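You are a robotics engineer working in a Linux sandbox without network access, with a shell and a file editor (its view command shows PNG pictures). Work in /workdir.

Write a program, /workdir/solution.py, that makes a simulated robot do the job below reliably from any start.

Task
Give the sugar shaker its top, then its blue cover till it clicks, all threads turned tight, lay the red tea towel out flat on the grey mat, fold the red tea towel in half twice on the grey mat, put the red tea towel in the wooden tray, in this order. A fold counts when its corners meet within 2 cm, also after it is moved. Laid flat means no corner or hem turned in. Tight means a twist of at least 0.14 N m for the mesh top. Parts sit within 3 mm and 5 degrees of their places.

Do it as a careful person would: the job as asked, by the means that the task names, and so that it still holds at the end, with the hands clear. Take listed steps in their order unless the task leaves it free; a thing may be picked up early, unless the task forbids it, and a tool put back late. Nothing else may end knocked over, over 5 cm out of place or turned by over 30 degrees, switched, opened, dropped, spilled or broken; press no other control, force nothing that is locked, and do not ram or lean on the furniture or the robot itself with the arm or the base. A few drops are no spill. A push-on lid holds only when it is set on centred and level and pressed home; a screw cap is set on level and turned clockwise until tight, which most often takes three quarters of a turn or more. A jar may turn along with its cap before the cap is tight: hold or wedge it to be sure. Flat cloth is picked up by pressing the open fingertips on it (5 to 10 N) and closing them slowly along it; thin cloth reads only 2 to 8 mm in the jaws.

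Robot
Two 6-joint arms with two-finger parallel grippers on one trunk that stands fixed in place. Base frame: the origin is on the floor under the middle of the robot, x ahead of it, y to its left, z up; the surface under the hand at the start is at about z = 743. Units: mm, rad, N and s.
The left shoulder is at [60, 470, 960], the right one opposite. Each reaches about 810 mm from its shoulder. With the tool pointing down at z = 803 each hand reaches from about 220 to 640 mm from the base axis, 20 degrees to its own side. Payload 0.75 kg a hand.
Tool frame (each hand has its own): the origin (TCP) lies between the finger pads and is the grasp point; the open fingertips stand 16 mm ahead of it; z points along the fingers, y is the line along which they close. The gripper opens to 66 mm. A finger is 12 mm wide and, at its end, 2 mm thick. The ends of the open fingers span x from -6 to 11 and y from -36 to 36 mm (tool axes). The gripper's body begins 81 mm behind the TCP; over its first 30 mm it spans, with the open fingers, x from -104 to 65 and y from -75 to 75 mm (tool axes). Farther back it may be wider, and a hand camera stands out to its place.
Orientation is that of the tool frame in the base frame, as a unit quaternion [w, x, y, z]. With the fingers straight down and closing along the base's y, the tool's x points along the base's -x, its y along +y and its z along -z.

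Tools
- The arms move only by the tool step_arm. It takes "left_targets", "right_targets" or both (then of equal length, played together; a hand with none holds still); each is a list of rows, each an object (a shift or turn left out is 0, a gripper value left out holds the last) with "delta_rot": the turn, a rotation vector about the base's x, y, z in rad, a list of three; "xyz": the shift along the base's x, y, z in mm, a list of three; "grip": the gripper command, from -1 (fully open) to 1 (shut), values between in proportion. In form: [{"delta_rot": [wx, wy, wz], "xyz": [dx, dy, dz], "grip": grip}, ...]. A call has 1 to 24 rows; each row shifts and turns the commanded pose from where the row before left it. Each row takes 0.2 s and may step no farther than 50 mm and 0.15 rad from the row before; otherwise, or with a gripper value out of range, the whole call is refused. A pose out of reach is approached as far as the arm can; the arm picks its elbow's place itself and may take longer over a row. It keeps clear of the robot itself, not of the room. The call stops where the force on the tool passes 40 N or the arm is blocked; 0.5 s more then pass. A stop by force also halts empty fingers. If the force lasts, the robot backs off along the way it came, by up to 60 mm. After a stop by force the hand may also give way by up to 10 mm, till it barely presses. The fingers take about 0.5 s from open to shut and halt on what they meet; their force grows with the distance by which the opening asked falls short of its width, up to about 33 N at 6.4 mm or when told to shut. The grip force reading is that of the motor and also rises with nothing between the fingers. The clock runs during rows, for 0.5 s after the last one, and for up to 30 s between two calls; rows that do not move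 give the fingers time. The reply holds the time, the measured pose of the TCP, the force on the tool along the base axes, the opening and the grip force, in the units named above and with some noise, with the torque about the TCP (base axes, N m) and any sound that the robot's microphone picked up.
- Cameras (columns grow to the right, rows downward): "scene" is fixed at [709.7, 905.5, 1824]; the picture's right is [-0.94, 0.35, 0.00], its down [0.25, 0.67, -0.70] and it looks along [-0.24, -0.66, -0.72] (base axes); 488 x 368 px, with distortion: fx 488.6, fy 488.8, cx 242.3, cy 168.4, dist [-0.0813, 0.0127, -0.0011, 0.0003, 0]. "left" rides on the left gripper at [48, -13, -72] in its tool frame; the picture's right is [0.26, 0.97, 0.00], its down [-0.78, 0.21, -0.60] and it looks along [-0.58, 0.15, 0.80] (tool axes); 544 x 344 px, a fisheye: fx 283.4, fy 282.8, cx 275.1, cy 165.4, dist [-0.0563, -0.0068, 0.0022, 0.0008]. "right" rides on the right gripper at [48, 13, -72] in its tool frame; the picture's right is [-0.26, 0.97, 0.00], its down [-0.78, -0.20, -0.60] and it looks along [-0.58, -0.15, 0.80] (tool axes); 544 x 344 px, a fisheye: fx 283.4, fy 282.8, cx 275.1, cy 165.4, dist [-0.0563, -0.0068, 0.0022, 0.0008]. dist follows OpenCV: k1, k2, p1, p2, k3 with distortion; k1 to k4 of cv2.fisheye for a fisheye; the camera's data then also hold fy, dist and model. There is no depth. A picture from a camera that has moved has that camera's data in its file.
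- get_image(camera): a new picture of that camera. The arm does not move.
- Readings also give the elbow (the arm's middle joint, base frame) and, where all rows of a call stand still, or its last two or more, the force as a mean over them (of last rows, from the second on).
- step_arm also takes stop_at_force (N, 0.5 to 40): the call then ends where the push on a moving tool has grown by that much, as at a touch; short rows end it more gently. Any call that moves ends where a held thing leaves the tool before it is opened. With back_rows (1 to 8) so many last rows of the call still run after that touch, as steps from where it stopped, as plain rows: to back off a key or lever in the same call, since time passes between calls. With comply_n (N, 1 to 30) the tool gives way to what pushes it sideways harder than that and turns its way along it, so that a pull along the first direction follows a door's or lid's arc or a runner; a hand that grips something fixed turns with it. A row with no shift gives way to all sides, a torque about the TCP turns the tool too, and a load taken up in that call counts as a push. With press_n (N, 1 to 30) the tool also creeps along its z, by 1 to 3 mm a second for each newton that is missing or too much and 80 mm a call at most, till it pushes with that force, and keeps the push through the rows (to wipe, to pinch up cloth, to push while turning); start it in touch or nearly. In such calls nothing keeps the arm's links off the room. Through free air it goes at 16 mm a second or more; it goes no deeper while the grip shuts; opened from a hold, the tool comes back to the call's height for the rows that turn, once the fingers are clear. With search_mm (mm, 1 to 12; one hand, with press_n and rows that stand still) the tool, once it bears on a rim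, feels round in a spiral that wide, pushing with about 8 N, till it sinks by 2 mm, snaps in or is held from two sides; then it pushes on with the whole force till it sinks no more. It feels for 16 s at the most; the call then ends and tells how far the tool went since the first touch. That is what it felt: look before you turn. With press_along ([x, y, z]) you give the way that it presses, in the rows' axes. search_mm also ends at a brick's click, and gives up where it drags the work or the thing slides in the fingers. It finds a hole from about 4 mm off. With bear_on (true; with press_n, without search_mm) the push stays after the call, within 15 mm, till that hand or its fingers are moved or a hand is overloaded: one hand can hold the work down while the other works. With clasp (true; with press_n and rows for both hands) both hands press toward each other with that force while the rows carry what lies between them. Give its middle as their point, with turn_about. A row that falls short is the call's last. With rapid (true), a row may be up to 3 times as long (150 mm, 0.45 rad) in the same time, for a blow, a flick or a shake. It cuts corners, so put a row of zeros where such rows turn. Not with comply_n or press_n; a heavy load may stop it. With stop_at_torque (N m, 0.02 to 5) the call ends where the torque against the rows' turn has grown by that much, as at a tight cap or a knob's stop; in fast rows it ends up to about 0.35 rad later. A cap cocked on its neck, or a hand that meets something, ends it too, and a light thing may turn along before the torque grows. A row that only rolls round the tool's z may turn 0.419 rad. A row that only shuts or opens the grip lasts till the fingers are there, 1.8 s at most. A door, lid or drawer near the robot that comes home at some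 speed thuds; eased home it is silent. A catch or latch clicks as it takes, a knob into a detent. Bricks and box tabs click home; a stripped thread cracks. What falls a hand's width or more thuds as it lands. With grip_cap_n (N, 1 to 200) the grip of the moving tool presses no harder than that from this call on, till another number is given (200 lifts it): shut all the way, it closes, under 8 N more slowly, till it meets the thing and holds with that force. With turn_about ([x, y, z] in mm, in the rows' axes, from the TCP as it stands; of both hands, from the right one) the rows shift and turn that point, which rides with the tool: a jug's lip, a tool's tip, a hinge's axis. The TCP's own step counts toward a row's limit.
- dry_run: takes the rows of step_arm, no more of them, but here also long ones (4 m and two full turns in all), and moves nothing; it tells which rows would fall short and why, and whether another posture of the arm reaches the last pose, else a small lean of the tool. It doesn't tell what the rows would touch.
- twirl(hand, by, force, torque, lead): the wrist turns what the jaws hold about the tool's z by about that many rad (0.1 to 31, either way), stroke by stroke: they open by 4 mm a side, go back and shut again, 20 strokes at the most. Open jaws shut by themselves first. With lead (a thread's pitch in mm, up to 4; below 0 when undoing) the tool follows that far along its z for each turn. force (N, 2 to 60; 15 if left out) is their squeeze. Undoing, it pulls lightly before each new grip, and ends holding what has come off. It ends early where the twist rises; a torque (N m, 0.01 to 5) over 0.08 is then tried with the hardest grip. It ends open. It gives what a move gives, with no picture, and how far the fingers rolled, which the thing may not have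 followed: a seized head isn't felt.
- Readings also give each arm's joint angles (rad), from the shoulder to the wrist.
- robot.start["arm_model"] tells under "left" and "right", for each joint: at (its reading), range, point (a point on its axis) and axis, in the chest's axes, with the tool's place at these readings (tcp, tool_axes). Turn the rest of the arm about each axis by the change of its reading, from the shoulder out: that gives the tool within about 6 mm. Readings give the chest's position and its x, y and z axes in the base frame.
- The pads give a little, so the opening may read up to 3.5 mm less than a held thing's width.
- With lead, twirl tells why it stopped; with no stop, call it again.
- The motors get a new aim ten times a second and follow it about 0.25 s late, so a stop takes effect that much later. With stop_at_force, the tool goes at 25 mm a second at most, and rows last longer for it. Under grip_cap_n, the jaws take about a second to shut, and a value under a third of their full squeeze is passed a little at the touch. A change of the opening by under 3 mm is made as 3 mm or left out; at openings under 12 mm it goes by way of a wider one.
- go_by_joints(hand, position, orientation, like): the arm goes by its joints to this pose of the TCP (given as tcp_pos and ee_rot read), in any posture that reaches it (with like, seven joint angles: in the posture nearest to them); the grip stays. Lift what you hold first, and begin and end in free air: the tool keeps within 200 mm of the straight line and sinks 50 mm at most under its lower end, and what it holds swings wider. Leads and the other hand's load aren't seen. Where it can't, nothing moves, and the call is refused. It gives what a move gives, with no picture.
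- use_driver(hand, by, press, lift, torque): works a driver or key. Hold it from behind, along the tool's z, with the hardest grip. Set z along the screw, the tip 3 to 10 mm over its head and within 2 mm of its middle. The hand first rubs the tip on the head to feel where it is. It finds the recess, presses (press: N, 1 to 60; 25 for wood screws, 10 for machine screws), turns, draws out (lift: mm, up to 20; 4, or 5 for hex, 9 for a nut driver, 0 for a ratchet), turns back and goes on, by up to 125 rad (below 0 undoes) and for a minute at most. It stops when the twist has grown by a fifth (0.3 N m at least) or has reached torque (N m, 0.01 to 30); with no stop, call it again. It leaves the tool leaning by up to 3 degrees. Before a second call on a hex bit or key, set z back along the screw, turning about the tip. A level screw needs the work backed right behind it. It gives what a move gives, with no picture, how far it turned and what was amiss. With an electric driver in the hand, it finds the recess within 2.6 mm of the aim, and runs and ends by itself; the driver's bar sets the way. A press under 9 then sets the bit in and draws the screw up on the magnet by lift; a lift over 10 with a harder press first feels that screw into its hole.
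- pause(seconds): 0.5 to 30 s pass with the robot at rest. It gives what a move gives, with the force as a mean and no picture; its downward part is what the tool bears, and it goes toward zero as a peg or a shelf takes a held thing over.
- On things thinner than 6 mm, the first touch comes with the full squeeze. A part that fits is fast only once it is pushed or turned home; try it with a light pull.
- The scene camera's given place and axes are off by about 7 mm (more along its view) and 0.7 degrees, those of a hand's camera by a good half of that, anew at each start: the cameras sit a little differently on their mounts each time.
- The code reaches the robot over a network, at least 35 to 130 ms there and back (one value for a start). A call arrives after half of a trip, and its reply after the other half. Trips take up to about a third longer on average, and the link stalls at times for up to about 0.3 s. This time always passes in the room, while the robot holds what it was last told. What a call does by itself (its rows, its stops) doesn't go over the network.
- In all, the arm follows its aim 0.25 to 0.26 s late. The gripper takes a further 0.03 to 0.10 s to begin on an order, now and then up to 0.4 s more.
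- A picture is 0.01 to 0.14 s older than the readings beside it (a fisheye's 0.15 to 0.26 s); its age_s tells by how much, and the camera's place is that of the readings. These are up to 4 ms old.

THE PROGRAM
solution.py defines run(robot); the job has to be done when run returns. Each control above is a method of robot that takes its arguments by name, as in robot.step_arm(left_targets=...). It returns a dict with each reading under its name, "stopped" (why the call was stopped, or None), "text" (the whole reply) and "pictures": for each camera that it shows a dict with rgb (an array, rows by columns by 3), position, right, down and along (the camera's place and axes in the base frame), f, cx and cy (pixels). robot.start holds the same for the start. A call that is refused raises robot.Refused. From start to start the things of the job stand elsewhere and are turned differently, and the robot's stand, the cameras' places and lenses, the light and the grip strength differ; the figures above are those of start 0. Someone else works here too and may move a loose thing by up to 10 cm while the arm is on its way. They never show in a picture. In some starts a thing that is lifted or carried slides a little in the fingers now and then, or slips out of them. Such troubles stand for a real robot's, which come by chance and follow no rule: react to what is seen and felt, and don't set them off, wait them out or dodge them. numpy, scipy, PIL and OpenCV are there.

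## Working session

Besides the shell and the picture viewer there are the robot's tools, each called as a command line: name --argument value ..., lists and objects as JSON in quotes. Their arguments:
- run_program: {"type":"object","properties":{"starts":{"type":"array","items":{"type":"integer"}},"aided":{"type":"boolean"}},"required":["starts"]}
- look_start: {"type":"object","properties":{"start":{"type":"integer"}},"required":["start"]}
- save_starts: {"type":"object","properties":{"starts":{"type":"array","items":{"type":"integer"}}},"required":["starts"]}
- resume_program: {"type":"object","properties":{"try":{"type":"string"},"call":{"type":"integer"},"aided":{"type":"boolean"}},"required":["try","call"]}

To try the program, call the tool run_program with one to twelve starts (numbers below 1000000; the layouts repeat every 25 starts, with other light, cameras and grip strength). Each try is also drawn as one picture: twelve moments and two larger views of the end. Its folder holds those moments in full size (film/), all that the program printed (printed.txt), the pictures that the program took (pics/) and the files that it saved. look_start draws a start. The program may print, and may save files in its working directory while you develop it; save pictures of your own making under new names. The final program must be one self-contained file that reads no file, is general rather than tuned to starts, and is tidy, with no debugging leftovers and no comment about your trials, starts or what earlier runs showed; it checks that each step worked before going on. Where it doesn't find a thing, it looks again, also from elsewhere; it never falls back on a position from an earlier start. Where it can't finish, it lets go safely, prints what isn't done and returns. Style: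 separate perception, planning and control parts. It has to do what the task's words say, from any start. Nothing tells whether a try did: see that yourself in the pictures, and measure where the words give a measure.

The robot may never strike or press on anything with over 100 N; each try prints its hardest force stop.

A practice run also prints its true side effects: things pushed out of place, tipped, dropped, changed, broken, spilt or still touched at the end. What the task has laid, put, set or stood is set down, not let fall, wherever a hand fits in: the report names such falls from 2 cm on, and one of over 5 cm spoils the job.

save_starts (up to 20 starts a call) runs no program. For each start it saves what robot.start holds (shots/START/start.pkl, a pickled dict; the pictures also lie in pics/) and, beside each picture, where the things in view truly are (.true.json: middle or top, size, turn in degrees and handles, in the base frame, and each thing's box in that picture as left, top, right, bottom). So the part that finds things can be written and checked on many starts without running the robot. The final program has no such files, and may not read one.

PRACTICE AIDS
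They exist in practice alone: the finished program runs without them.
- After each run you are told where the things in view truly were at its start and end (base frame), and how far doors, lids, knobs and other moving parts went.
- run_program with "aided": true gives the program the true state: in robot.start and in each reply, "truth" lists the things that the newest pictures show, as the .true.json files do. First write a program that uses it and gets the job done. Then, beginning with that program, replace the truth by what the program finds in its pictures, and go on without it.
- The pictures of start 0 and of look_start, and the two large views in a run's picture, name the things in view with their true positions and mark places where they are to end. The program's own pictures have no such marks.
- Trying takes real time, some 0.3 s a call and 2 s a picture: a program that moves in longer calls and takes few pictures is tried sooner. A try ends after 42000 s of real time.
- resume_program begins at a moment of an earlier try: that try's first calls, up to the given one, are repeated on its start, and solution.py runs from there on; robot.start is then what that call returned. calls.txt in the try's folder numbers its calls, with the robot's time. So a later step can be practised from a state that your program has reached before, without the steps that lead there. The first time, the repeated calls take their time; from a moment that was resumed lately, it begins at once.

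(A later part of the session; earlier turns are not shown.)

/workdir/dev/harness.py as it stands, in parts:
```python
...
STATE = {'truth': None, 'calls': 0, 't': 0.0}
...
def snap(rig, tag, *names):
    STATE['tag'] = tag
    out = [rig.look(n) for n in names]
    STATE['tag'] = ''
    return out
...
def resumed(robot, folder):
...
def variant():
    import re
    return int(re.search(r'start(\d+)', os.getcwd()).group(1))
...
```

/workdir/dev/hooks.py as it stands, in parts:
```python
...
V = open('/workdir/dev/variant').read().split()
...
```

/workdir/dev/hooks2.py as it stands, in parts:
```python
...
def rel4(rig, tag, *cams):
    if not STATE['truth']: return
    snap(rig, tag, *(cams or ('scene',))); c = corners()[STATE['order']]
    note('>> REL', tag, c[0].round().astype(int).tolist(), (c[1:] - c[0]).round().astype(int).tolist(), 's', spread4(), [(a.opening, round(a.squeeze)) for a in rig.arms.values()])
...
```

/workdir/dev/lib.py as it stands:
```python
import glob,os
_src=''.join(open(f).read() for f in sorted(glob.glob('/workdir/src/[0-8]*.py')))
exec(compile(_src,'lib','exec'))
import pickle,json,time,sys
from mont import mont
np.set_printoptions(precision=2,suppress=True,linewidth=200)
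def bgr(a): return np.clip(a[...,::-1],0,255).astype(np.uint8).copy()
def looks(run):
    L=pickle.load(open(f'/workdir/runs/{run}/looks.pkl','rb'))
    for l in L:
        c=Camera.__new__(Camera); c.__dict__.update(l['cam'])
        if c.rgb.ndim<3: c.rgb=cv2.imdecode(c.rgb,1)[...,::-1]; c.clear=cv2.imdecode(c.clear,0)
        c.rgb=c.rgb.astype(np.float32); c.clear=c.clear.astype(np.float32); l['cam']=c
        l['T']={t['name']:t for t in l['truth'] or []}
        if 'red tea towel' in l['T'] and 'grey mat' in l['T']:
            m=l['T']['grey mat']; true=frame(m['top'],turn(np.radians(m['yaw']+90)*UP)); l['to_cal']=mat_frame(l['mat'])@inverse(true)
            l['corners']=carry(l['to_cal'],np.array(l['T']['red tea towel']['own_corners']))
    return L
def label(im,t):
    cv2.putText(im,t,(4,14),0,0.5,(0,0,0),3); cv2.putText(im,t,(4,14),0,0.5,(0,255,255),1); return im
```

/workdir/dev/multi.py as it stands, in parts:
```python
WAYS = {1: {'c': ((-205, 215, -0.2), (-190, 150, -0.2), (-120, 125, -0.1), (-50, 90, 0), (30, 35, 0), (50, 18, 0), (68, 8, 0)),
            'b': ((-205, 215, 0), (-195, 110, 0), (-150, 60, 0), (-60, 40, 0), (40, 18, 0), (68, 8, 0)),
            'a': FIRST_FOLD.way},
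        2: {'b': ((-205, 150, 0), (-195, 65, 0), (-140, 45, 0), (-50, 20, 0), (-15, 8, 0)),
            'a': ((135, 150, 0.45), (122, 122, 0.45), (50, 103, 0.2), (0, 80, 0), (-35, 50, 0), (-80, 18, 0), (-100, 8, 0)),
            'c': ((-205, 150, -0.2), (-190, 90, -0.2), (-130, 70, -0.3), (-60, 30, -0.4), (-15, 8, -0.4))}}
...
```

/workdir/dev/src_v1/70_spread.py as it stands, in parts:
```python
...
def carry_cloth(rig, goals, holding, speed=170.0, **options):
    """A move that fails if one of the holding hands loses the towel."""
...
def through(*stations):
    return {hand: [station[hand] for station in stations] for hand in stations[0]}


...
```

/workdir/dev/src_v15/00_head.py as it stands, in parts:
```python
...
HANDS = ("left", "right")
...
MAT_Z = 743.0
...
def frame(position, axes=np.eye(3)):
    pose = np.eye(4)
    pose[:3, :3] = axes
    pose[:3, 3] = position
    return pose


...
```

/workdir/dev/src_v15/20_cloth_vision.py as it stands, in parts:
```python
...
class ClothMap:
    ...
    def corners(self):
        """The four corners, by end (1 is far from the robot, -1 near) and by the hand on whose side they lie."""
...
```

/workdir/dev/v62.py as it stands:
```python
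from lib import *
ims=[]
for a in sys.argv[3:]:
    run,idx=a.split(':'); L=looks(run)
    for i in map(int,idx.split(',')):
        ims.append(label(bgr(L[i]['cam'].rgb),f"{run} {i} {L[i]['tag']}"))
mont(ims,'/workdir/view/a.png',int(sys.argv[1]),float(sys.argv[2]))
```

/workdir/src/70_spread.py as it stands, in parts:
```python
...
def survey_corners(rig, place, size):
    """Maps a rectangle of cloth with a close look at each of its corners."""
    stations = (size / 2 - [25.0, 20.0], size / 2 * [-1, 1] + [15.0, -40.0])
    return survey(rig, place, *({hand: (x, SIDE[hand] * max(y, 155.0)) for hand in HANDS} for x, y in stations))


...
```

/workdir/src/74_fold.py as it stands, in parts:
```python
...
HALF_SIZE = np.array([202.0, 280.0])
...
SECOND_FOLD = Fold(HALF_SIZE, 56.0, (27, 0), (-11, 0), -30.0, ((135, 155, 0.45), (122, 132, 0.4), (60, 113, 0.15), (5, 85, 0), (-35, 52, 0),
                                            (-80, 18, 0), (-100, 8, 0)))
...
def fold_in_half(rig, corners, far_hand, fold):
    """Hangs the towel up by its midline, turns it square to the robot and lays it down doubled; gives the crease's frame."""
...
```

```bash
cd /workdir && grep -h "REL\|LP\|EVEN" runs/110_start254/log.txt runs/109_start254/log.txt | cut -c1-220; ls runs/110_start254
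```

```text
[8 321s] >> REL before [299, 85, 750] [[-3, -1, -4], [5, -287, -6], [2, -286, -5]] s 287.1 [(65.9, 0), (65.7, 0)]
[15 331s] >> LP left w56.0 tilt -0.004 drift [ 0. -1.  5.] right w55.6 tilt 0.000 drift [-1. -0.  1.]
[16 341s] >> LP left w5.2 tilt -0.005 drift [ 1. -1.  5.] right w4.3 tilt 0.004 drift [-1.  1.  1.]
[18 345s] >> EVEN True right [494. -56. 745.] lean 0.10 left [321. -59. 745.] lean 0.45
[21 346s] >> REL pinched [297, 65, 750] [[-2, 0, -4], [3, -247, -6], [1, -247, -5]] s 247.1 [(3.8, 31), (3.4, 21)]
[24 351s] >> REL hang [567, 79, 771] [[-14, 3, -6], [-22, 1, -10], [-33, 0, -4]] s 33.2 [(3.4, 32), (3.4, 20)]
[26 353s] >> REL step [567, 80, 744] [[-16, 5, 0], [-19, 2, 0], [-34, 3, 0]] s 34.1 [(3.4, 31), (3.4, 20)]
[28 355s] >> REL step [533, 79, 746] [[-2, 3, -2], [-6, -1, -2], [-25, 8, -2]] s 26.3 [(3.2, 31), (3.4, 21)]
[30 356s] >> REL step [507, 76, 749] [[-1, 4, -4], [-4, 0, -5], [-23, 9, -5]] s 25.2 [(3.2, 31), (3.4, 20)]
[32 358s] >> REL step [496, 77, 749] [[-1, 4, -4], [-4, -1, -5], [-22, 9, -5]] s 24.3 [(3.2, 31), (3.4, 21)]
[34 359s] >> REL step [461, 77, 750] [[-1, 4, -3], [-4, -1, -6], [-24, 9, -6]] s 26.3 [(3.2, 31), (3.4, 20)]
[37 362s] >> REL WAY2a [445, 79, 750] [[-1, 4, -4], [-5, 0, -6], [-30, 9, -6]] s 31.9 [(3.4, 31), (4.1, 23)]
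[40 367s] >> REL step [228, 76, 741] [[2, -12, -66], [-1, -7, -70], [-13, -8, -65]] s 70.4 [(3.4, 31), (3.4, 21)]
[42 368s] >> REL step [236, 79, 741] [[-20, -8, -49], [-23, -2, -52], [-34, -2, -45]] s 56.9 [(3.4, 31), (3.4, 20)]
[44 370s] >> REL step [237, 81, 741] [[-24, -4, -2], [-29, 2, -1], [-28, 1, 1]] s 29.1 [(3.4, 31), (3.4, 21)]
[46 372s] >> REL step [273, 82, 744] [[-21, -4, -2], [-27, 1, -2], [-25, 0, 0]] s 27.1 [(3.4, 31), (3.4, 20)]
[48 374s] >> REL WAY2b [307, 84, 744] [[-21, -4, 0], [-27, 0, 1], [-25, -1, 3]] s 27.0 [(3.2, 31), (3.8, 22)]
[52 385s] >> REL FOLD2 [301, 83, 744] [[-21, -4, 0], [-27, -1, 1], [-25, -2, 3]] s 27.0 [(16.4, 0), (15.8, 0)]
[9 242s] >> REL before [278, -242, 748] [[8, 411, -4], [293, 396, -4], [282, -16, -4]] s 507.4 [(65.9, 0), (65.9, 0)]
[14 250s] >> LP left w45.7 tilt -0.006 drift [-1. -2.  2.] right w45.9 tilt 0.005 drift [-0.  1.  3.]
[15 258s] >> LP left w2.3 tilt -0.010 drift [ 1. -2.  2.] right w2.5 tilt 0.002 drift [ 0. -0.  3.]
[16 260s] >> EVEN True right [552. -57. 745.] lean 0.45 left [298. -40. 745.] lean 0.10
[19 261s] >> REL pinched [274, -225, 746] [[16, 373, -2], [302, 356, -2], [287, -17, -2]] s 474.9 [(2.3, 21), (2.2, 31)]
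[23 268s] >> REL hang [199, 85, 774] [[10, 1, -4], [26, -283, -5], [10, -283, -3]] s 284.5 [(2.2, 21), (2.2, 31)]
[26 274s] >> REL WAY1c [296, 81, 749] [[5, -6, -5], [36, -292, -5], [8, -286, -5]] s 294.3 [(2.2, 21), (2.3, 32)]
[30 284s] >> REL WAY1b [301, 82, 749] [[-1, -1, -4], [16, -287, -5], [7, -286, -5]] s 287.5 [(2.2, 22), (2.3, 31)]
[34 294s] >> REL WAY1a [303, 88, 750] [[-2, -2, -4], [3, -289, -6], [-2, -287, -5]] s 289.1 [(2.2, 22), (2.3, 31)]
[38 304s] >> REL WAY1c [299, 85, 750] [[-3, -1, -4], [6, -287, -6], [3, -287, -5]] s 287.1 [(2.2, 21), (2.2, 31)]
[42 316s] >> REL FOLD1 [299, 85, 750] [[-3, -1, -4], [5, -287, -6], [2, -286, -5]] s 287.1 [(16.2, 0), (16.2, 0)]
[49 320s] >> REL before [299, 85, 750] [[-3, -1, -4], [5, -287, -6], [2, -286, -5]] s 287.1 [(65.9, 0), (65.7, 0)]
[55 330s] >> LP left w56.0 tilt -0.004 drift [ 1. -1.  5.] right w55.6 tilt 0.001 drift [ 1. -1.  1.]
[56 338s] >> LP left w4.9 tilt -0.013 drift [ 1. -4.  5.] right w4.7 tilt 0.005 drift [1. 0. 1.]
[57 344s] >> EVEN True right [494. -56. 745.] lean 0.10 left [327. -59. 745.] lean 0.50
[60 345s] >> REL pinched [295, 60, 750] [[-1, 2, -5], [6, -241, -6], [4, -243, -4]] s 245.1 [(4.9, 31), (2.9, 31)]
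[63 350s] >> REL hang [246, 80, 773] [[-18, -4, -10], [-43, 0, -9], [-52, 4, 0]] s 52.2 [(3.1, 31), (2.9, 31)]
[69 359s] >> REL WAY2b [311, 91, 744] [[-26, -9, 1], [-23, 0, 0], [-20, 4, 2]] s 27.5 [(3.2, 31), (3.1, 31)]
[74 368s] >> REL WAY2a [438, 86, 751] [[2, -5, -7], [0, -3, -7], [-13, -1, -6]] s 15.6 [(3.1, 31), (3.1, 31)]
[80 378s] >> REL WAY2c [292, 83, 744] [[-13, -8, 1], [-10, 5, 2], [-4, 6, 2]] s 16.7 [(4.0, 31), (3.1, 32)]
[84 386s] >> REL FOLD2 [291, 83, 744] [[-14, -8, 1], [-11, 4, 2], [-4, 6, 3]] s 17.3 [(15.8, 0), (16.0, 0)]
cal.pkl
calls.txt
film
film.png
log.txt
looks.pkl
pics
printed.txt
solution.py
```

```bash
cd /workdir && cat dev/variant; cat dev/v70.py | head -50; sed -n 1,200p src/70_spread.py
```

```text
20
from offrig import *
import lib
rig = offrig()
def lean(p): return round(float(np.arccos(min(1,-p[2,2]))),2)
out=[]
_l=Arm.leaned
def leaned(self,tip,axes):
    p=_l(self,tip,axes); g=pose_gap(p,frame([0,0,0],axes[:3,:3]))[1]
    if g>0.11: out.append(f'{self.hand[0]}{np.round(tip).astype(int)[[0,2]]}:{g:.2f}')
    j=self.joints_for(p)[0]
    if abs(j[5])>2.5: out.append(f'j5 {j[5]:.1f}')
    return p
Arm.leaned=leaned
def move(goals,*a,**k):
    g={h:(v if isinstance(v,list) else [v]) for h,v in goals.items()}
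    for p,q in zip(g['left'],g['right']):
        if hand_gap(p,q)<0: out.append(f'gap{hand_gap(p,q):.0f}')
rig.move=rig.settle=move; rig.hold_still=lambda *a,**k:0
lib.carry_cloth=lambda rig,g,*a,**k: move(g)
lib.pinch_evenly=lambda rig,poses,o: out.append([lean(p) for p in poses.values()]) or True
lib.touch_down=lib.slide_fingers=lambda *a,**k:0
def rect(place,size): return {(e,h): Corner(carry(place,[e*size[0]/2,SIDE[h]*size[1]/2,0])[:2],None,0) for e in (1,-1) for h in HANDS}
class S:
    def __init__(s,rig,p,size): s.corners=lambda: rect(p,size); out.append('DRAW')
lib.survey_corners=S
for mat in ((443,-60),(443,40),(493,-110)):
  rig.calibration.mat = np.array([*mat,0.0]); place = towel_place(rig)
  for name,fold,c0 in (('1',FIRST_FOLD,place[:2,3]),('2',SECOND_FOLD,np.array([place[0,3]-20,-57]))):
    for d in ((0,0),(12,12),(12,-12),(-12,-12)):
        c = c0+d; out.clear(); fh = nearest_hand(rig,c)
        try: fold_in_half(rig,rect(frame([*c,0]),fold.size),fh,fold)
        except Failure as e: out.append(e)
        print(mat,name,d,fh,*out)

# ======================================================================================
# Planning: spreading the towel
# ======================================================================================

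HANG_POINT = np.array([390.0, 0.0, 1310.0])
HANGING_ROLL = -2.4
CATCH_Z = 860.0
FIRST_DROP = 330.0
LONGEST_DROP = 475.0
CATCH_INSET = 20.0
CORNER_OPENING = 44.0
CORNER_MARGINS = np.array([12.0, 9.0])
BEFORE_TABLE = -205.0
MAT_MARGIN = 16.0
FOLDING_Y = 57.0
DOG_EAR = 6.5
STRETCH_INSET = 22.0
STRETCH_FORCE = 3.0
OVERDRAW = np.array([6.0, 8.0])
OVERHANG = 42.0
FARTHEST_TOUCH = 705.0

# A hold on a corner: the angle from the tool's azimuth to the corner's bisector, how far inside the long and the short
# hem it is, and whether the cloth is pinched up into a ridge.
Hold = collections.namedtuple("Hold", "angle inset ridged")
CAUGHT = Hold(0.0, np.array([13.0, 20.0]), False)


def side_by_side(x, y, z, span, lean):
    return {hand: facing(hand, [x, y + SIDE[hand] * span / 2, z], lean) for hand in HANDS}


def hanging(hand, inward, roll, place=HANG_POINT, lean=1.4):
    """A hand that holds the towel up, rolled as far as the wrist goes so that a corner caught from below hangs unbent."""
    roll *= 1 - 0.3 * (inward - 0.92)
    return tip_pose(place, tool_pose(np.zeros(3), -SIDE[hand] * inward, lean, -SIDE[hand] * roll))


def half_hanging(arm, roll, goal):
    """The pose half way between holding the towel from above and hanging it up, half way to the goal."""
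    return hanging(arm.hand, 0.8, 0.6 * roll, (arm.tip + goal) / 2, 0.9)


def catch_lowest_corner(rig, holder, roll, drop):
    """Takes the hanging towel's lowest corner edge-on with the free hand; gives its distance from the grip."""
    catcher, grip = other(holder), HANG_POINT.copy()

    def turns(share):
        return np.radians(10 + 85 * share), np.radians(80 + 40 * share)

    def towel_frame(share):
        return frame(grip, turn(-SIDE[holder] * turns(share)[0] * UP))

    def holder_pose(share):
        return hanging(holder, turns(share)[0], roll, grip)

    def catching(share, tip, setback):
        pose = facing(catcher, carry(towel_frame(share), tip) + CATCH_INSET * UP, 1.3, turns(share)[1])
        return shifted(pose, -setback * unit(at_height(pose[:3, 2], 0)))

    def watching(share, tip, swing, distance):
        pose = facing(catcher, np.zeros(3), 0.95, turns(share)[1] + swing)
        eye = carry(towel_frame(share), tip) + 50 * UP - distance * unit(at_height(pose[:3, 2], 0))
        return shifted(pose, eye - carry(pose, rig.calibration.seats[catcher][:3, 3]))

    def sightings(tip, stations, distance):
        """Looks from stations (share of the turn, swing round the tip); gives the tip and the sheet's heading."""
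        eyes, guesses, widths = [], [], []
        for share, swing in stations:
            for further, aside in ((0.0, 0.0), (50.0, 0.0), (30.0, 40.0), (30.0, -40.0)):
                aim = at_height(np.clip(tip, -70, 70), np.clip(tip[2] - further, -LONGEST_DROP - 15, -200))
                view = watching(share, aim, swing, distance + further) @ frame([0.0, aside, 0.0])
                carry_cloth(rig, {holder: holder_pose(share), catcher: view}, [holder], rest=6)
                camera, to_towel = rig.look(catcher, hide_arms=False), inverse(towel_frame(share))
                found = lowest_tip(camera, at_height(carry(towel_frame(share), aim), grip[2]))
                if found is not None:
                    eyes.append(carry(to_towel, camera.position))
                    guesses.append(carry(to_towel, found[0]))
                    widths.append(found[1] / length(found[0] - camera.position))
                    tip = meeting_point(eyes, guesses)
                    break
        if len(eyes) < 2 or length(tip[:2]) > 200 or not 150 < -tip[2] < LONGEST_DROP + 50:
            raise Failure("the hanging towel's lowest corner was not seen")
        return tip, sheet_heading([heading(tip - eye) for eye in eyes], np.array(widths) * length(tip - np.array(eyes)))

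    rig.hold_still([catcher], [OPEN])
    tip, sheet = sightings(-drop * UP, [(share, 0.0) for share in (0.9, 0.5, 0.1)], 270.0)
    edge_on = min(np.linspace(0, 1, 21), key=lambda share: abs(np.sin(SIDE[holder] * sum(turns(share)) - sheet)))
    crosswise = np.clip(edge_on + (0.6 if edge_on < 0.5 else -0.6), 0, 1)
    grip[2] = np.clip(CATCH_Z - tip[2], grip[2] - 100, grip[2])
    for share in (edge_on, edge_on, crosswise, crosswise):
        while share > 0.5 and not rig.arms[catcher].reaches(watching(share, tip, 0.0, 230.0)):
            share -= 0.05
        swing = 0.38 if share < 0.42 and rig.arms[catcher].reaches(watching(share, tip, 0.38, 250.0)) else -0.38
        carry_cloth(rig, {holder: holder_pose(share), catcher: watching(share, tip, swing, 250.0)}, [holder], rest=4)
        tip = sightings(tip, [(share, swing), (share, 0.0)], 230.0)[0]
        rig.move({catcher: catching(share, tip, 110.0)})
        rig.settle({catcher: [catching(share, tip, 70.0), catching(share, tip, -18.0)]}, tolerance=4.0, speed=120.0)
        rig.hold_still([catcher], [SHUT, None, None])
        if holds_cloth(rig.arms[catcher]):
            rig.arms[catcher].hold = CAUGHT
            return length(tip)
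        rig.hold_still([catcher], [OPEN])
        rig.move({catcher: catching(share, tip, 110.0)})
    raise Failure("the hanging towel's lowest corner was missed")


def bring_level(rig, holder, roll, span):
    """Brings both hands, each with its corner, to the same height."""
    catcher, level = other(holder), side_by_side(HANG_POINT[0], 0.0, 1100.0, 0.75 * span, 0.3)
    carry_cloth(rig, through({holder: half_hanging(rig.arms[holder], roll, level[holder][:3, 3]),
                              catcher: blend(rig.arms[catcher].pose, level[catcher], 0.5)}, level), HANDS)


def hand_over(rig, holder, roll):
    """Leaves the towel to the other hand, which hangs it up."""
    taker, aside = other(holder), facing(holder, [HANG_POINT[0], SIDE[holder] * 300, 1080], 0.6)
    rig.hold_still([holder], [OPEN])
    carry_cloth(rig, {holder: aside}, [taker])
    carry_cloth(rig, {taker: [half_hanging(rig.arms[taker], roll, HANG_POINT), hanging(taker, 1.5, roll)]}, [taker])


def holding_corner(arm, tip, inward):
    """The pose in which a held corner points along a level direction into the towel."""
    return arm.leaned(tip, tool_pose(np.zeros(3), heading(inward) - arm.hold.angle))


def pinch_corners(rig, end, corners):
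    """Pinches corners of the far (end 1) or near (-1) long hem along that hem, while the inner fingers stay put."""
    poses, shifts = {}, {}
    for hand, corner in corners.items():
        hem, side = (level_direction(heading(corner.inward) + sign * end * SIDE[hand] * np.pi / 4) for sign in (1, -1))
        shifts[hand] = CORNER_OPENING / 2 * hem
        poses[hand] = pinch_pose(rig.arms[hand], corner.tip + (CORNER_MARGINS @ [side, hem] + shifts[hand])[:2], heading(hem))
    if not pinch(rig, poses, CORNER_OPENING, shifts=shifts):
        return False
    for hand, corner in corners.items():
        azimuth = heading(poses[hand][:3, 1]) - np.pi / 2
        rig.arms[hand].hold = Hold(heading(corner.inward) - azimuth, CORNER_MARGINS + [2.0, CORNER_OPENING], True)
    return True


def take_corner(rig, hand, corner, ends=(1, 1, 1)):
    """Pinches a corner after a close look at it; the ends say along which of its hems each try closes."""
    for end in ends:
        corner = ClothMap(look_down(rig, {hand: corner.tip + 30 * corner.inward}, 200.0)).corner(corner.tip, corner.inward)
        if pinch_corners(rig, end, {hand: corner}):
            return
    raise Failure("the fingers closed without the towel")


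def take_by_middle(rig, cloth):
    hand = nearest_hand(rig, cloth.centre)
    retire(rig, [other(hand)])
    if not pinch(rig, {hand: pinch_inside(cloth, rig.arms[hand], 44.0)}, 44.0):
        raise Failure("the fingers closed without the towel")
    return hand, FIRST_DROP


def take_by_corner(rig, cloth):
    hand, corner = min(itertools.product(HANDS, cloth.corners().values()),
                       key=lambda pair: 2 * pair[1].bluntness + ((rig.arms[pair[0]].distance(pair[1].tip) - 420) / 50) ** 2)
    retire(rig, [other(hand)])
    take_corner(rig, hand, corner, (1, -1, 1))
    return hand, LONGEST_DROP


def lift_towel(rig, cloth):
    """Picks the towel up, a heap by its middle and else by a corner, and hangs it up; gives the hand and the drop."""
    hand = nearest_hand(rig, cloth.centre)
    retire(rig, [other(hand)])
    cloth = ClothMap(cloth.cameras + look_twice(rig, hand, cloth.centre, 320.0), MAT_Z + 10)
    if cloth.share < 0.04:
        raise Failure("the towel is not where it was seen")
    first, second = (take_by_middle, take_by_corner) if cloth.share < 0.48 else (take_by_corner, take_by_middle)
    try:
        hand, drop = first(rig, cloth)
    except Failure:
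        hand, drop = second(rig, cloth)
    arm = rig.arms[hand]
    carry_cloth(rig, {hand: [lifted(rig, [hand], 130.0)[hand],
                             facing(hand, at_height((arm.tip + HANG_POINT) / 2, 1150.0), 1.0, 1.2),
                             hanging(hand, 1.5, 0.0)]}, [hand])
    return hand, drop


def lay_diagonal(rig, span):
    """Draws the towel by its taut diagonal onto the mat, so that both free corners show; the hands keep hold."""
    x, y = rig.calibration.mat[0] - MAT_SIZE[0] / 2 + MAT_MARGIN, max(rig.calibration.mat[1], 0.0)

    def station(x, height):
        return {hand: holding_corner(arm, [x, y + SIDE[hand] * (span - 4) / 2, MAT_Z + height], [0, -SIDE[hand]])
                for hand, arm in rig.arms.items()}

    carry_cloth(rig, through(station(450.0, 320.0), station(600.0, 275.0)), HANDS, rest=2)
    carry_cloth(rig, through(station(570.0, 235.0), station(x + 60, 40.0), station(x, 14.0)), HANDS, speed=140.0, rest=2)


def flaps(camera, grips):
```

```bash
cd /workdir && cat > dev/n18.py <<'EOF'
LIMIT = 1e9
def lay(rig, st):
    carry_cloth(rig, st[0], HANDS, speed=100.0, rest=2); rel4(rig, 'step', 'left')
    carry_cloth(rig, through(*st[1:]), HANDS, speed=100.0)
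WAYS[2] = {'d': ((-228,155,-0.3), (-225,60,-0.4), (-150,40,-0.5), (-80,25,-0.5), (10,10,-0.5)),
           'e': ((-228,155,-0.2), (-225,60,-0.2), (-150,40,-0.2), (-80,25,-0.2), (10,10,-0.2)),
           'f': ((-228,155,-0.3), (-225,85,-0.3), (-150,70,-0.4), (-80,45,-0.4), (-30,20,-0.4), (10,10,-0.4)),
           'g': ((-228,155,-0.3), (-225,45,-0.6), (-150,25,-0.7), (-80,18,-0.7), (10,12,-0.7))}
KEEP = 'cg'; SECOND_FOLD = SECOND_FOLD._replace(way=WAYS[2]['d'], near=(float(V[0]), 0))
def experiment(robot):
    rig = resumed(robot, '100_start%d' % variant()); STATE['order'] = [0, 3, 2, 1]
    fold_in_half(rig, survey_corners(rig, frame([405, -55, MAT_Z]), HALF_SIZE).corners(), 'right', SECOND_FOLD)
    snap(rig, 'end', 'left', 'right')
EOF
echo 25 > dev/variant; dev/build.sh hooks hooks2 multi n18; sed -n 200,420p src/70_spread.py
```

```text
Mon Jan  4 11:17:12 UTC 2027
def flaps(camera, grips):
    """Of a towel doubled between two grips: the free end of each hand's long hem, and how surely its flap is on top."""
    long, short = TOWEL_SIZE[::-1] ** 2 / length(TOWEL_SIZE)
    ends, scores = {}, dict.fromkeys(HANDS, 0.0)
    for hand in HANDS:
        along = unit(grips[other(hand)] - grips[hand])
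        across = SIDE[hand] * np.array([-along[1], along[0]])
        held = grips[hand] - CATCH_INSET * along
        try:
            ends[hand] = ClothMap([camera]).corner(held + long * along + 0.92 * np.sqrt(long * short) * across,
                                                   -across - 0.2 * along, 90.0)
        except Failure:
            continue
        hem = ends[hand].tip - held
        scores[hand] = stripes_along(camera, held + 0.28 * hem, held + 0.68 * hem, -SIDE[hand] * unit([-hem[1], hem[0]]))
    return ends, scores


def take_upper_flap(rig, favoured):
    """Moves one hand from the laid diagonal to the free corner on top; gives the other hand and whether it worked."""
    grips = {hand: arm.tip[:2] for hand, arm in rig.arms.items()}
    scores = flaps(rig.look("scene"), grips)[1]
    keeper = max(HANDS, key=lambda hand: scores[hand] + 0.1 * (hand == favoured))
    free = other(keeper)
    let_go(rig, [free], 44.0)
    ends, scores = flaps(look_down(rig, {free: (grips[free] + grips[keeper]) / 2 + [110.0, 0.0]}, 300.0)[0], grips)
    if keeper not in ends or scores[keeper] < max(scores[free], 0.2):
        return keeper, False
    take_corner(rig, free, ends[keeper])
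    return keeper, TOWEL_SIZE[0] < length(rig.arms[keeper].tip - rig.arms[free].tip) < TOWEL_SIZE[1]


def take_long_hem(rig, holder, drop):
    """Changes hands at the hanging towel's lowest corner till a diagonal is held, and from it gets a long hem."""
    roll, favoured = 0.0, None
    for count in range(7):
        span = catch_lowest_corner(rig, holder, roll, drop)
        bring_level(rig, holder, roll, span)
        holder = other(holder)
        if count and span > TOWEL_SIZE[1] + 30:
            lay_diagonal(rig, min(span, LONGEST_DROP) - CATCH_INSET)
            holder, taken = take_upper_flap(rig, favoured)
            if taken:
                return
            favoured = other(holder)
            carry_cloth(rig, lifted(rig, [holder], 200.0), [holder])
        roll, drop = HANGING_ROLL, LONGEST_DROP
        hand_over(rig, other(holder), roll)
    raise Failure("no long hem of the towel was caught")


def towel_place(rig):
    """The frame of the spread towel's middle: on the mat, near the robot and a little to one hand's side."""
    slack, mat = (MAT_SIZE - TOWEL_SIZE) / 2 - MAT_MARGIN, mat_frame(rig.calibration.mat)
    return mat @ frame([-slack[0], np.clip(np.copysign(FOLDING_Y, mat[1, 3]) - mat[1, 3], -slack[1], slack[1]), 0.0])


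def lay_by_hem(rig, end):
    """Hangs the towel up by the held hem and draws it out flat: by the far hem over the table's edge, or by the near one."""
    place, finish = towel_place(rig), end * TOWEL_SIZE[0] / 2

    def station(x, height):
        return {hand: holding_corner(arm, carry(place, [x - end * arm.hold.inset[0],
                                                        SIDE[hand] * (TOWEL_SIZE[1] / 2 - arm.hold.inset[1]), height]),
                                     [-end, -SIDE[hand]])
                for hand, arm in rig.arms.items()}

    carry_cloth(rig, through(lifted(rig, HANDS, 70.0), station(-20.0, 230.0), station(-20.0, 310.0)), HANDS)
    if end > 0:
        route = [(BEFORE_TABLE + 12, 300.0), (BEFORE_TABLE + 12, 70.0), (BEFORE_TABLE + 120, 50.0)]
    else:
        route = [(min(220.0, 650.0 - place[0, 3]), 285.0), (125.0, 245.0), (40.0, 185.0)]
    carry_cloth(rig, through(*[station(*point) for point in route + [(finish - 30 * end, 35.0), (finish, 12.0)]]), HANDS,
                speed=140.0)
    rig.settle(station(finish, 12.0), tolerance=3.0, speed=60.0)
    rig.move(station(finish, 4.0), speed=60.0)
    rig.hold_still(HANDS, [grip_for(12.0)])
    slide_fingers(rig, {hand: arm.hold.ridged * SIDE[hand] * CORNER_OPENING / 2 * place[:3, 1] for hand, arm in rig.arms.items()},
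                  12.0, CORNER_OPENING + 4, 2.0, 8)
    rig.move(lifted(rig, HANDS, 80.0), speed=120.0)


def find_towel(rig):
    """A rough map of the towel: by the scene camera, or else by the hands' cameras."""
    retire(rig, HANDS)
    for y in (None, 420.0, 200.0):
        cameras = ([rig.look("scene")] if y is None else
                   look_down(rig, {hand: np.array([470.0, SIDE[hand] * y]) for hand in HANDS}, 380.0))
        try:
            cloth = ClothMap(cameras, MAT_Z + 15)
        except Failure:
            continue
        if cloth.share > 0.07:
            return cloth
    raise Failure("the red towel was not found")


def survey(rig, place, *stations):
    """Maps the towel from above; each station gives a point of the place's frame for each hand that looks."""
    rise(rig, list(stations[0]), 860.0)
    return ClothMap([camera for station in stations for camera in
                     look_down(rig, {hand: carry(place, [*point, 0.0]) for hand, point in station.items()}, 230.0)])


def survey_corners(rig, place, size):
    """Maps a rectangle of cloth with a close look at each of its corners."""
    stations = (size / 2 - [25.0, 20.0], size / 2 * [-1, 1] + [15.0, -40.0])
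    return survey(rig, place, *({hand: (x, SIDE[hand] * max(y, 155.0)) for hand in HANDS} for x, y in stations))


def bluntest(corners):
    return max(corner.bluntness for corner in corners.values())


def lies_flat(rig, cloth, corners):
    """Whether the towel fills its whole rectangle, and that on the mat."""
    place, miss = fit_rectangle(corners, TOWEL_SIZE)
    tips = carry(inverse(mat_frame(rig.calibration.mat)), [at_height(corner.tip, MAT_Z) for corner in corners.values()])
    return (miss < 7.5 and bluntest(corners) < DOG_EAR and cloth.dent(place, TOWEL_SIZE) < 10
            and np.all(np.abs(tips[:, :2]) < MAT_SIZE / 2 + 12))


def hem_flaws(corners):
    """For both long hems: how much is missing of their length and of their corners."""
    return {end: abs(size - TOWEL_SIZE[1]) + 2 * max(corners[end, hand].bluntness for hand in HANDS)
            for end, size in zip((1, -1), side_lengths(corners)[1])}


def draw_over_edges(rig, corners):
    """Slides the towel past each edge of the mat and back, so that the edge catches and opens what is tucked under."""
    place, mat = fit_rectangle(corners, TOWEL_SIZE)[0], mat_frame(rig.calibration.mat)
    points = {hand: carry(place, [0.0, 0.3 * SIDE[hand] * TOWEL_SIZE[1], 3.0]) for hand in HANDS}
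    tips, trips = np.array([at_height(corner.tip, MAT_Z) for corner in corners.values()]), []
    for axis, sign in itertools.product((0, 1), (1, -1)):
        way = sign * mat[:3, axis]
        hindmost = max(np.sort(tips @ way)[2] - OVERHANG, *(point @ way + 8 for point in points.values()))
        steps = [step for step in np.arange(0.0, mat[:3, 3] @ way + MAT_SIZE[axis] / 2 - hindmost, 2.0)
                 if all(arm.distance(points[hand] + step * way) < FARTHEST_TOUCH for hand, arm in rig.arms.items())]
        trips.append(max(steps, default=0.0) * way)
    poses = {hand: upright(arm, points[hand]) for hand, arm in rig.arms.items()}
    for trip in trips + [np.zeros(3)]:
        poses = {hand: arm.leaned(points[hand] + trip, poses[hand]) for hand, arm in rig.arms.items()}
    touch_down(rig, poses, 0.0, STRETCH_FORCE)
    for trip, sign in itertools.product(trips, (1, -1)):
        slide_fingers(rig, dict.fromkeys(HANDS, sign * trip), 0.0, 0.0, STRETCH_FORCE, 12)
    rig.move(lifted(rig, HANDS, 80.0), speed=120.0)


def stretch_diagonal(rig, corners):
    """Draws the ends of the slacker diagonal apart under the fingertips."""
    end = min((1, -1), key=lambda end: length(corners[end, "left"].tip - corners[-end, "right"].tip))
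    place, poses, shifts = blend(fit_rectangle(corners, TOWEL_SIZE)[0], towel_place(rig), 0.25), {}, {}
    for hand, arm in rig.arms.items():
        corner, signs = corners[end * SIDE[hand], hand], np.array([end, 1.0]) * SIDE[hand]
        point = at_height(corner.tip + STRETCH_INSET * corner.inward, MAT_Z + 3)
        poses[hand] = arm.leaned(point, upright(arm, point))
        shifts[hand] = carry(place, [*signs * (TOWEL_SIZE / 2 + OVERDRAW), 0.0]) - at_height(corner.tip, MAT_Z)
    touch_down(rig, poses, 0.0, STRETCH_FORCE)
    slide_fingers(rig, shifts, 0.0, 0.0, STRETCH_FORCE)
    rig.move(lifted(rig, HANDS, 80.0), speed=120.0)


def smooth_towel(rig):
    """Opens and stretches the towel, or lays it anew by its better hem, till it is flat; gives its map."""
    end, lays, remedies = 1, 0, []
    while True:
        cloth = survey_corners(rig, towel_place(rig), TOWEL_SIZE)
        if cloth.share < 0.75:
            raise Failure("the towel did not open")
        corners = cloth.corners()
        if lies_flat(rig, cloth, corners):
            return cloth
        shortfall = np.max(TOWEL_SIZE - np.min(side_lengths(corners), axis=1))
        turned_in = bluntest(corners) >= DOG_EAR or shortfall > (11 if remedies else 22)
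        if len(remedies) < 5 and fit_rectangle(corners, TOWEL_SIZE)[1] < 52:
            remedies.append(draw_over_edges if turned_in and draw_over_edges not in remedies[-1:] else stretch_diagonal)
            remedies[-1](rig, corners)
            continue
        flaws = hem_flaws(corners)
        end = end if flaws[end] + 8 < flaws[-end] else -end
        if lays == 3 or flaws[end] > 45:
            raise Failure("the towel did not come to lie flat")
        lays, remedies = lays + 1, []
        if pinch_corners(rig, end, {hand: corners[end, hand] for hand in HANDS}):
            lay_by_hem(rig, end)


def spread_towel(rig):
    """Lays the towel out flat on the mat; gives its map."""
    take_long_hem(rig, *lift_towel(rig, find_towel(rig)))
    lay_by_hem(rig, 1)
    return smooth_towel(rig)


def put_towel_down(rig):
    """Lays the towel on the mat if a hand holds it up, lets go and takes the hands away."""
    idle, arm = sorted(rig.arms.values(), key=lambda arm: (holds_cloth(arm), arm.opening < THICKEST_GRIP, arm.tip[2]))
    hand, place = arm.hand, towel_place(rig)
    rig.hold_still([idle.hand], [OPEN])
    retire(rig, [idle.hand])
    if arm.opening < THICKEST_GRIP and arm.tip[2] > MAT_Z + 30:
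        rise(rig, [hand], 1100.0)
        rig.roll(hand, -arm.joints[5])
        route = [at_height(place[:3, 3] * [0.9, 0, 0], 1100.0), carry(place, [0.0, SIDE[hand] * 160, 15.0])]
        rig.move({hand: [arm.leaned(point, upright(arm, point)) for point in route]}, speed=170.0)
    rig.hold_still([hand], [OPEN])
    retire(rig, HANDS)
```

resume_program --try "109_start254" --call 193 --aided true

```text
start 254: the program ran to its end; ended at 394 s after 54 calls; force stops 0; side effects: none; picture: runs/111_start254/film.png
truly, at the start (base frame, mm): shaker can middle [657.0, -384.0, 781.0], turned -100.0 degrees; mesh top middle [618.0, -460.0, 750.0], turned -96.0 degrees; blue cover middle [580.0, 264.0, 746.0], turned -94.0 degrees; red tea towel middle [428.0, 341.0, 762.0], its own corners [[390.0, 315.0, 742.0], [424.0, 227.0, 741.0], [496.0, 242.0, 770.0], [512.0, 443.0, 741.0]], 26% lying open; grey mat top [443.0, -60.0, 743.0], turned -90.0 degrees; linen tray top [414.0, -473.0, 745.0], turned -92.0 degrees; wooden tray middle [414.0, -473.0, 752.0], turned -92.0 degrees
truly, at the end (base frame, mm): shaker can middle [657.0, -384.0, 781.0], turned -100.0 degrees; mesh top middle [618.0, -460.0, 750.0], turned -96.0 degrees; blue cover middle [580.0, 264.0, 746.0], turned -94.0 degrees; red tea towel middle [363.0, -43.0, 759.0], its own corners [[310.0, 68.0, 744.0], [307.0, 71.0, 746.0], [276.0, 2.0, 746.0], [279.0, 0.0, 744.0]], 27% lying open; grey mat top [443.0, -60.0, 743.0], turned -90.0 degrees; linen tray top [414.0, -473.0, 745.0], turned -92.0 degrees; wooden tray middle [414.0, -473.0, 752.0], turned -92.0 degrees
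```

```bash
cd /workdir && grep -h "REL\|LP\|EVEN\|^.*look" runs/111_start254/log.txt | cut -c1-150 | grep -v "look.*scene"; cd dev; python3 v62.py 3 1.0 111_start254:5,6,7,8,9,10,11,12,13,15,17,18
```

```text
[3 319s] look 0 left survey can [657, -384, 781] y-100 t0 | top [618, -460, 750] y-96 t0 | cover [580, 264, 746] y-94 t0 | towel own [[303, 86, 750], 
[4 319s] look 1 right survey can [657, -384, 781] y-100 t0 | top [618, -460, 750] y-96 t0 | cover [580, 264, 746] y-94 t0 | towel own [[303, 86, 750],
[6 321s] look 2 left survey can [657, -384, 781] y-100 t0 | top [618, -460, 750] y-96 t0 | cover [580, 264, 746] y-94 t0 | towel own [[303, 86, 750], 
[7 321s] look 3 right survey can [657, -384, 781] y-100 t0 | top [618, -460, 750] y-96 t0 | cover [580, 264, 746] y-94 t0 | towel own [[303, 86, 750],
[8 321s] >> REL before [299, 85, 750] [[-3, -1, -4], [5, -287, -6], [2, -286, -5]] s 287.1 [(65.9, 0), (65.7, 0)]
[16 333s] >> LP left w56.0 tilt -0.002 drift [-0. -1.  5.] right w55.6 tilt -0.002 drift [-1. -0.  1.]
[17 341s] >> LP left w3.8 tilt -0.002 drift [ 1. -2.  5.] right w4.3 tilt -0.002 drift [-2.  0.  1.]
[18 342s] >> EVEN True right [494. -56. 745.] lean 0.10 left [325. -59. 745.] lean 0.45
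[20 343s] look 5 left pinched can [657, -384, 781] y-100 t0 | top [618, -460, 750] y-96 t0 | cover [580, 264, 746] y-94 t0 | towel own [[301, 64, 748]
[21 343s] look 6 right pinched can [657, -384, 781] y-100 t0 | top [618, -460, 750] y-96 t0 | cover [580, 264, 746] y-94 t0 | towel own [[301, 64, 748
[21 343s] >> REL pinched [297, 63, 748] [[-1, 1, -3], [3, -244, -4], [1, -244, -2]] s 245.0 [(3.6, 31), (3.8, 19)]
[25 350s] look 8 left hang can [657, -384, 781] y-100 t0 | top [618, -460, 750] y-96 t0 | cover [580, 264, 746] y-94 t0 | towel own [[224, 77, 778], [
[25 350s] >> REL hang [220, 76, 778] [[-28, -4, -9], [-41, 0, -6], [-48, 5, 4]] s 48.4 [(2.7, 31), (3.1, 31)]
[27 352s] look 9 left step can [657, -384, 781] y-100 t0 | top [618, -460, 750] y-96 t0 | cover [580, 264, 746] y-94 t0 | towel own [[226, 75, 678], [
[27 352s] >> REL step [222, 74, 678] [[-32, -3, -9], [-43, 1, -5], [-50, 5, 5]] s 50.5 [(2.7, 31), (3.1, 31)]
[30 356s] >> REL WAY2d [313, 82, 744] [[-11, -3, 0], [-11, -4, 2], [-4, 1, 5]] s 11.9 [(3.2, 31), (3.2, 31)]
[33 362s] look 11 left step can [657, -384, 781] y-100 t0 | top [618, -460, 750] y-96 t0 | cover [580, 264, 746] y-94 t0 | towel own [[219, 80, 679], 
[33 362s] >> REL step [215, 79, 679] [[-22, -3, -6], [-35, -1, -5], [-40, 4, 5]] s 40.5 [(2.7, 31), (3.1, 31)]
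[36 366s] >> REL WAY2e [313, 85, 744] [[-8, -3, 0], [-11, -6, 2], [-4, -2, 4]] s 12.7 [(2.3, 31), (3.2, 31)]
[39 372s] look 13 left step can [657, -384, 781] y-100 t0 | top [618, -460, 750] y-96 t0 | cover [580, 264, 746] y-94 t0 | towel own [[215, 79, 700], 
[39 372s] >> REL step [211, 78, 700] [[-15, -12, -12], [-27, -4, -6], [-35, 2, 7]] s 35.7 [(2.2, 31), (3.1, 30)]
[42 376s] >> REL WAY2f [308, 81, 744] [[-13, -10, 0], [-6, -3, 3], [8, 4, 4]] s 25.6 [(2.2, 31), (3.2, 31)]
[45 382s] look 15 left step can [657, -384, 781] y-100 t0 | top [618, -460, 750] y-96 t0 | cover [580, 264, 746] y-94 t0 | towel own [[226, 78, 736], 
[45 382s] >> REL step [222, 77, 736] [[3, -84, 5], [-1, -79, 5], [-49, 2, -67]] s 123.6 [(2.2, 32), (3.1, 31)]
[48 387s] >> REL WAY2g [305, 67, 744] [[-30, -68, 0], [-33, -66, 3], [-3, 3, 2]] s 76.0 [(2.2, 31), (3.1, 31)]
[52 394s] >> REL FOLD2 [306, 67, 744] [[-31, -68, 0], [-34, -66, 2], [-3, 3, 2]] s 76.3 [(16.0, 0), (16.0, 0)]
[53 394s] look 18 left end can [657, -384, 781] y-100 t0 | top [618, -460, 750] y-96 t0 | cover [580, 264, 746] y-94 t0 | towel own [[310, 68, 744], [
[54 394s] look 19 right end can [657, -384, 781] y-100 t0 | top [618, -460, 750] y-96 t0 | cover [580, 264, 746] y-94 t0 | towel own [[310, 68, 744], 
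```

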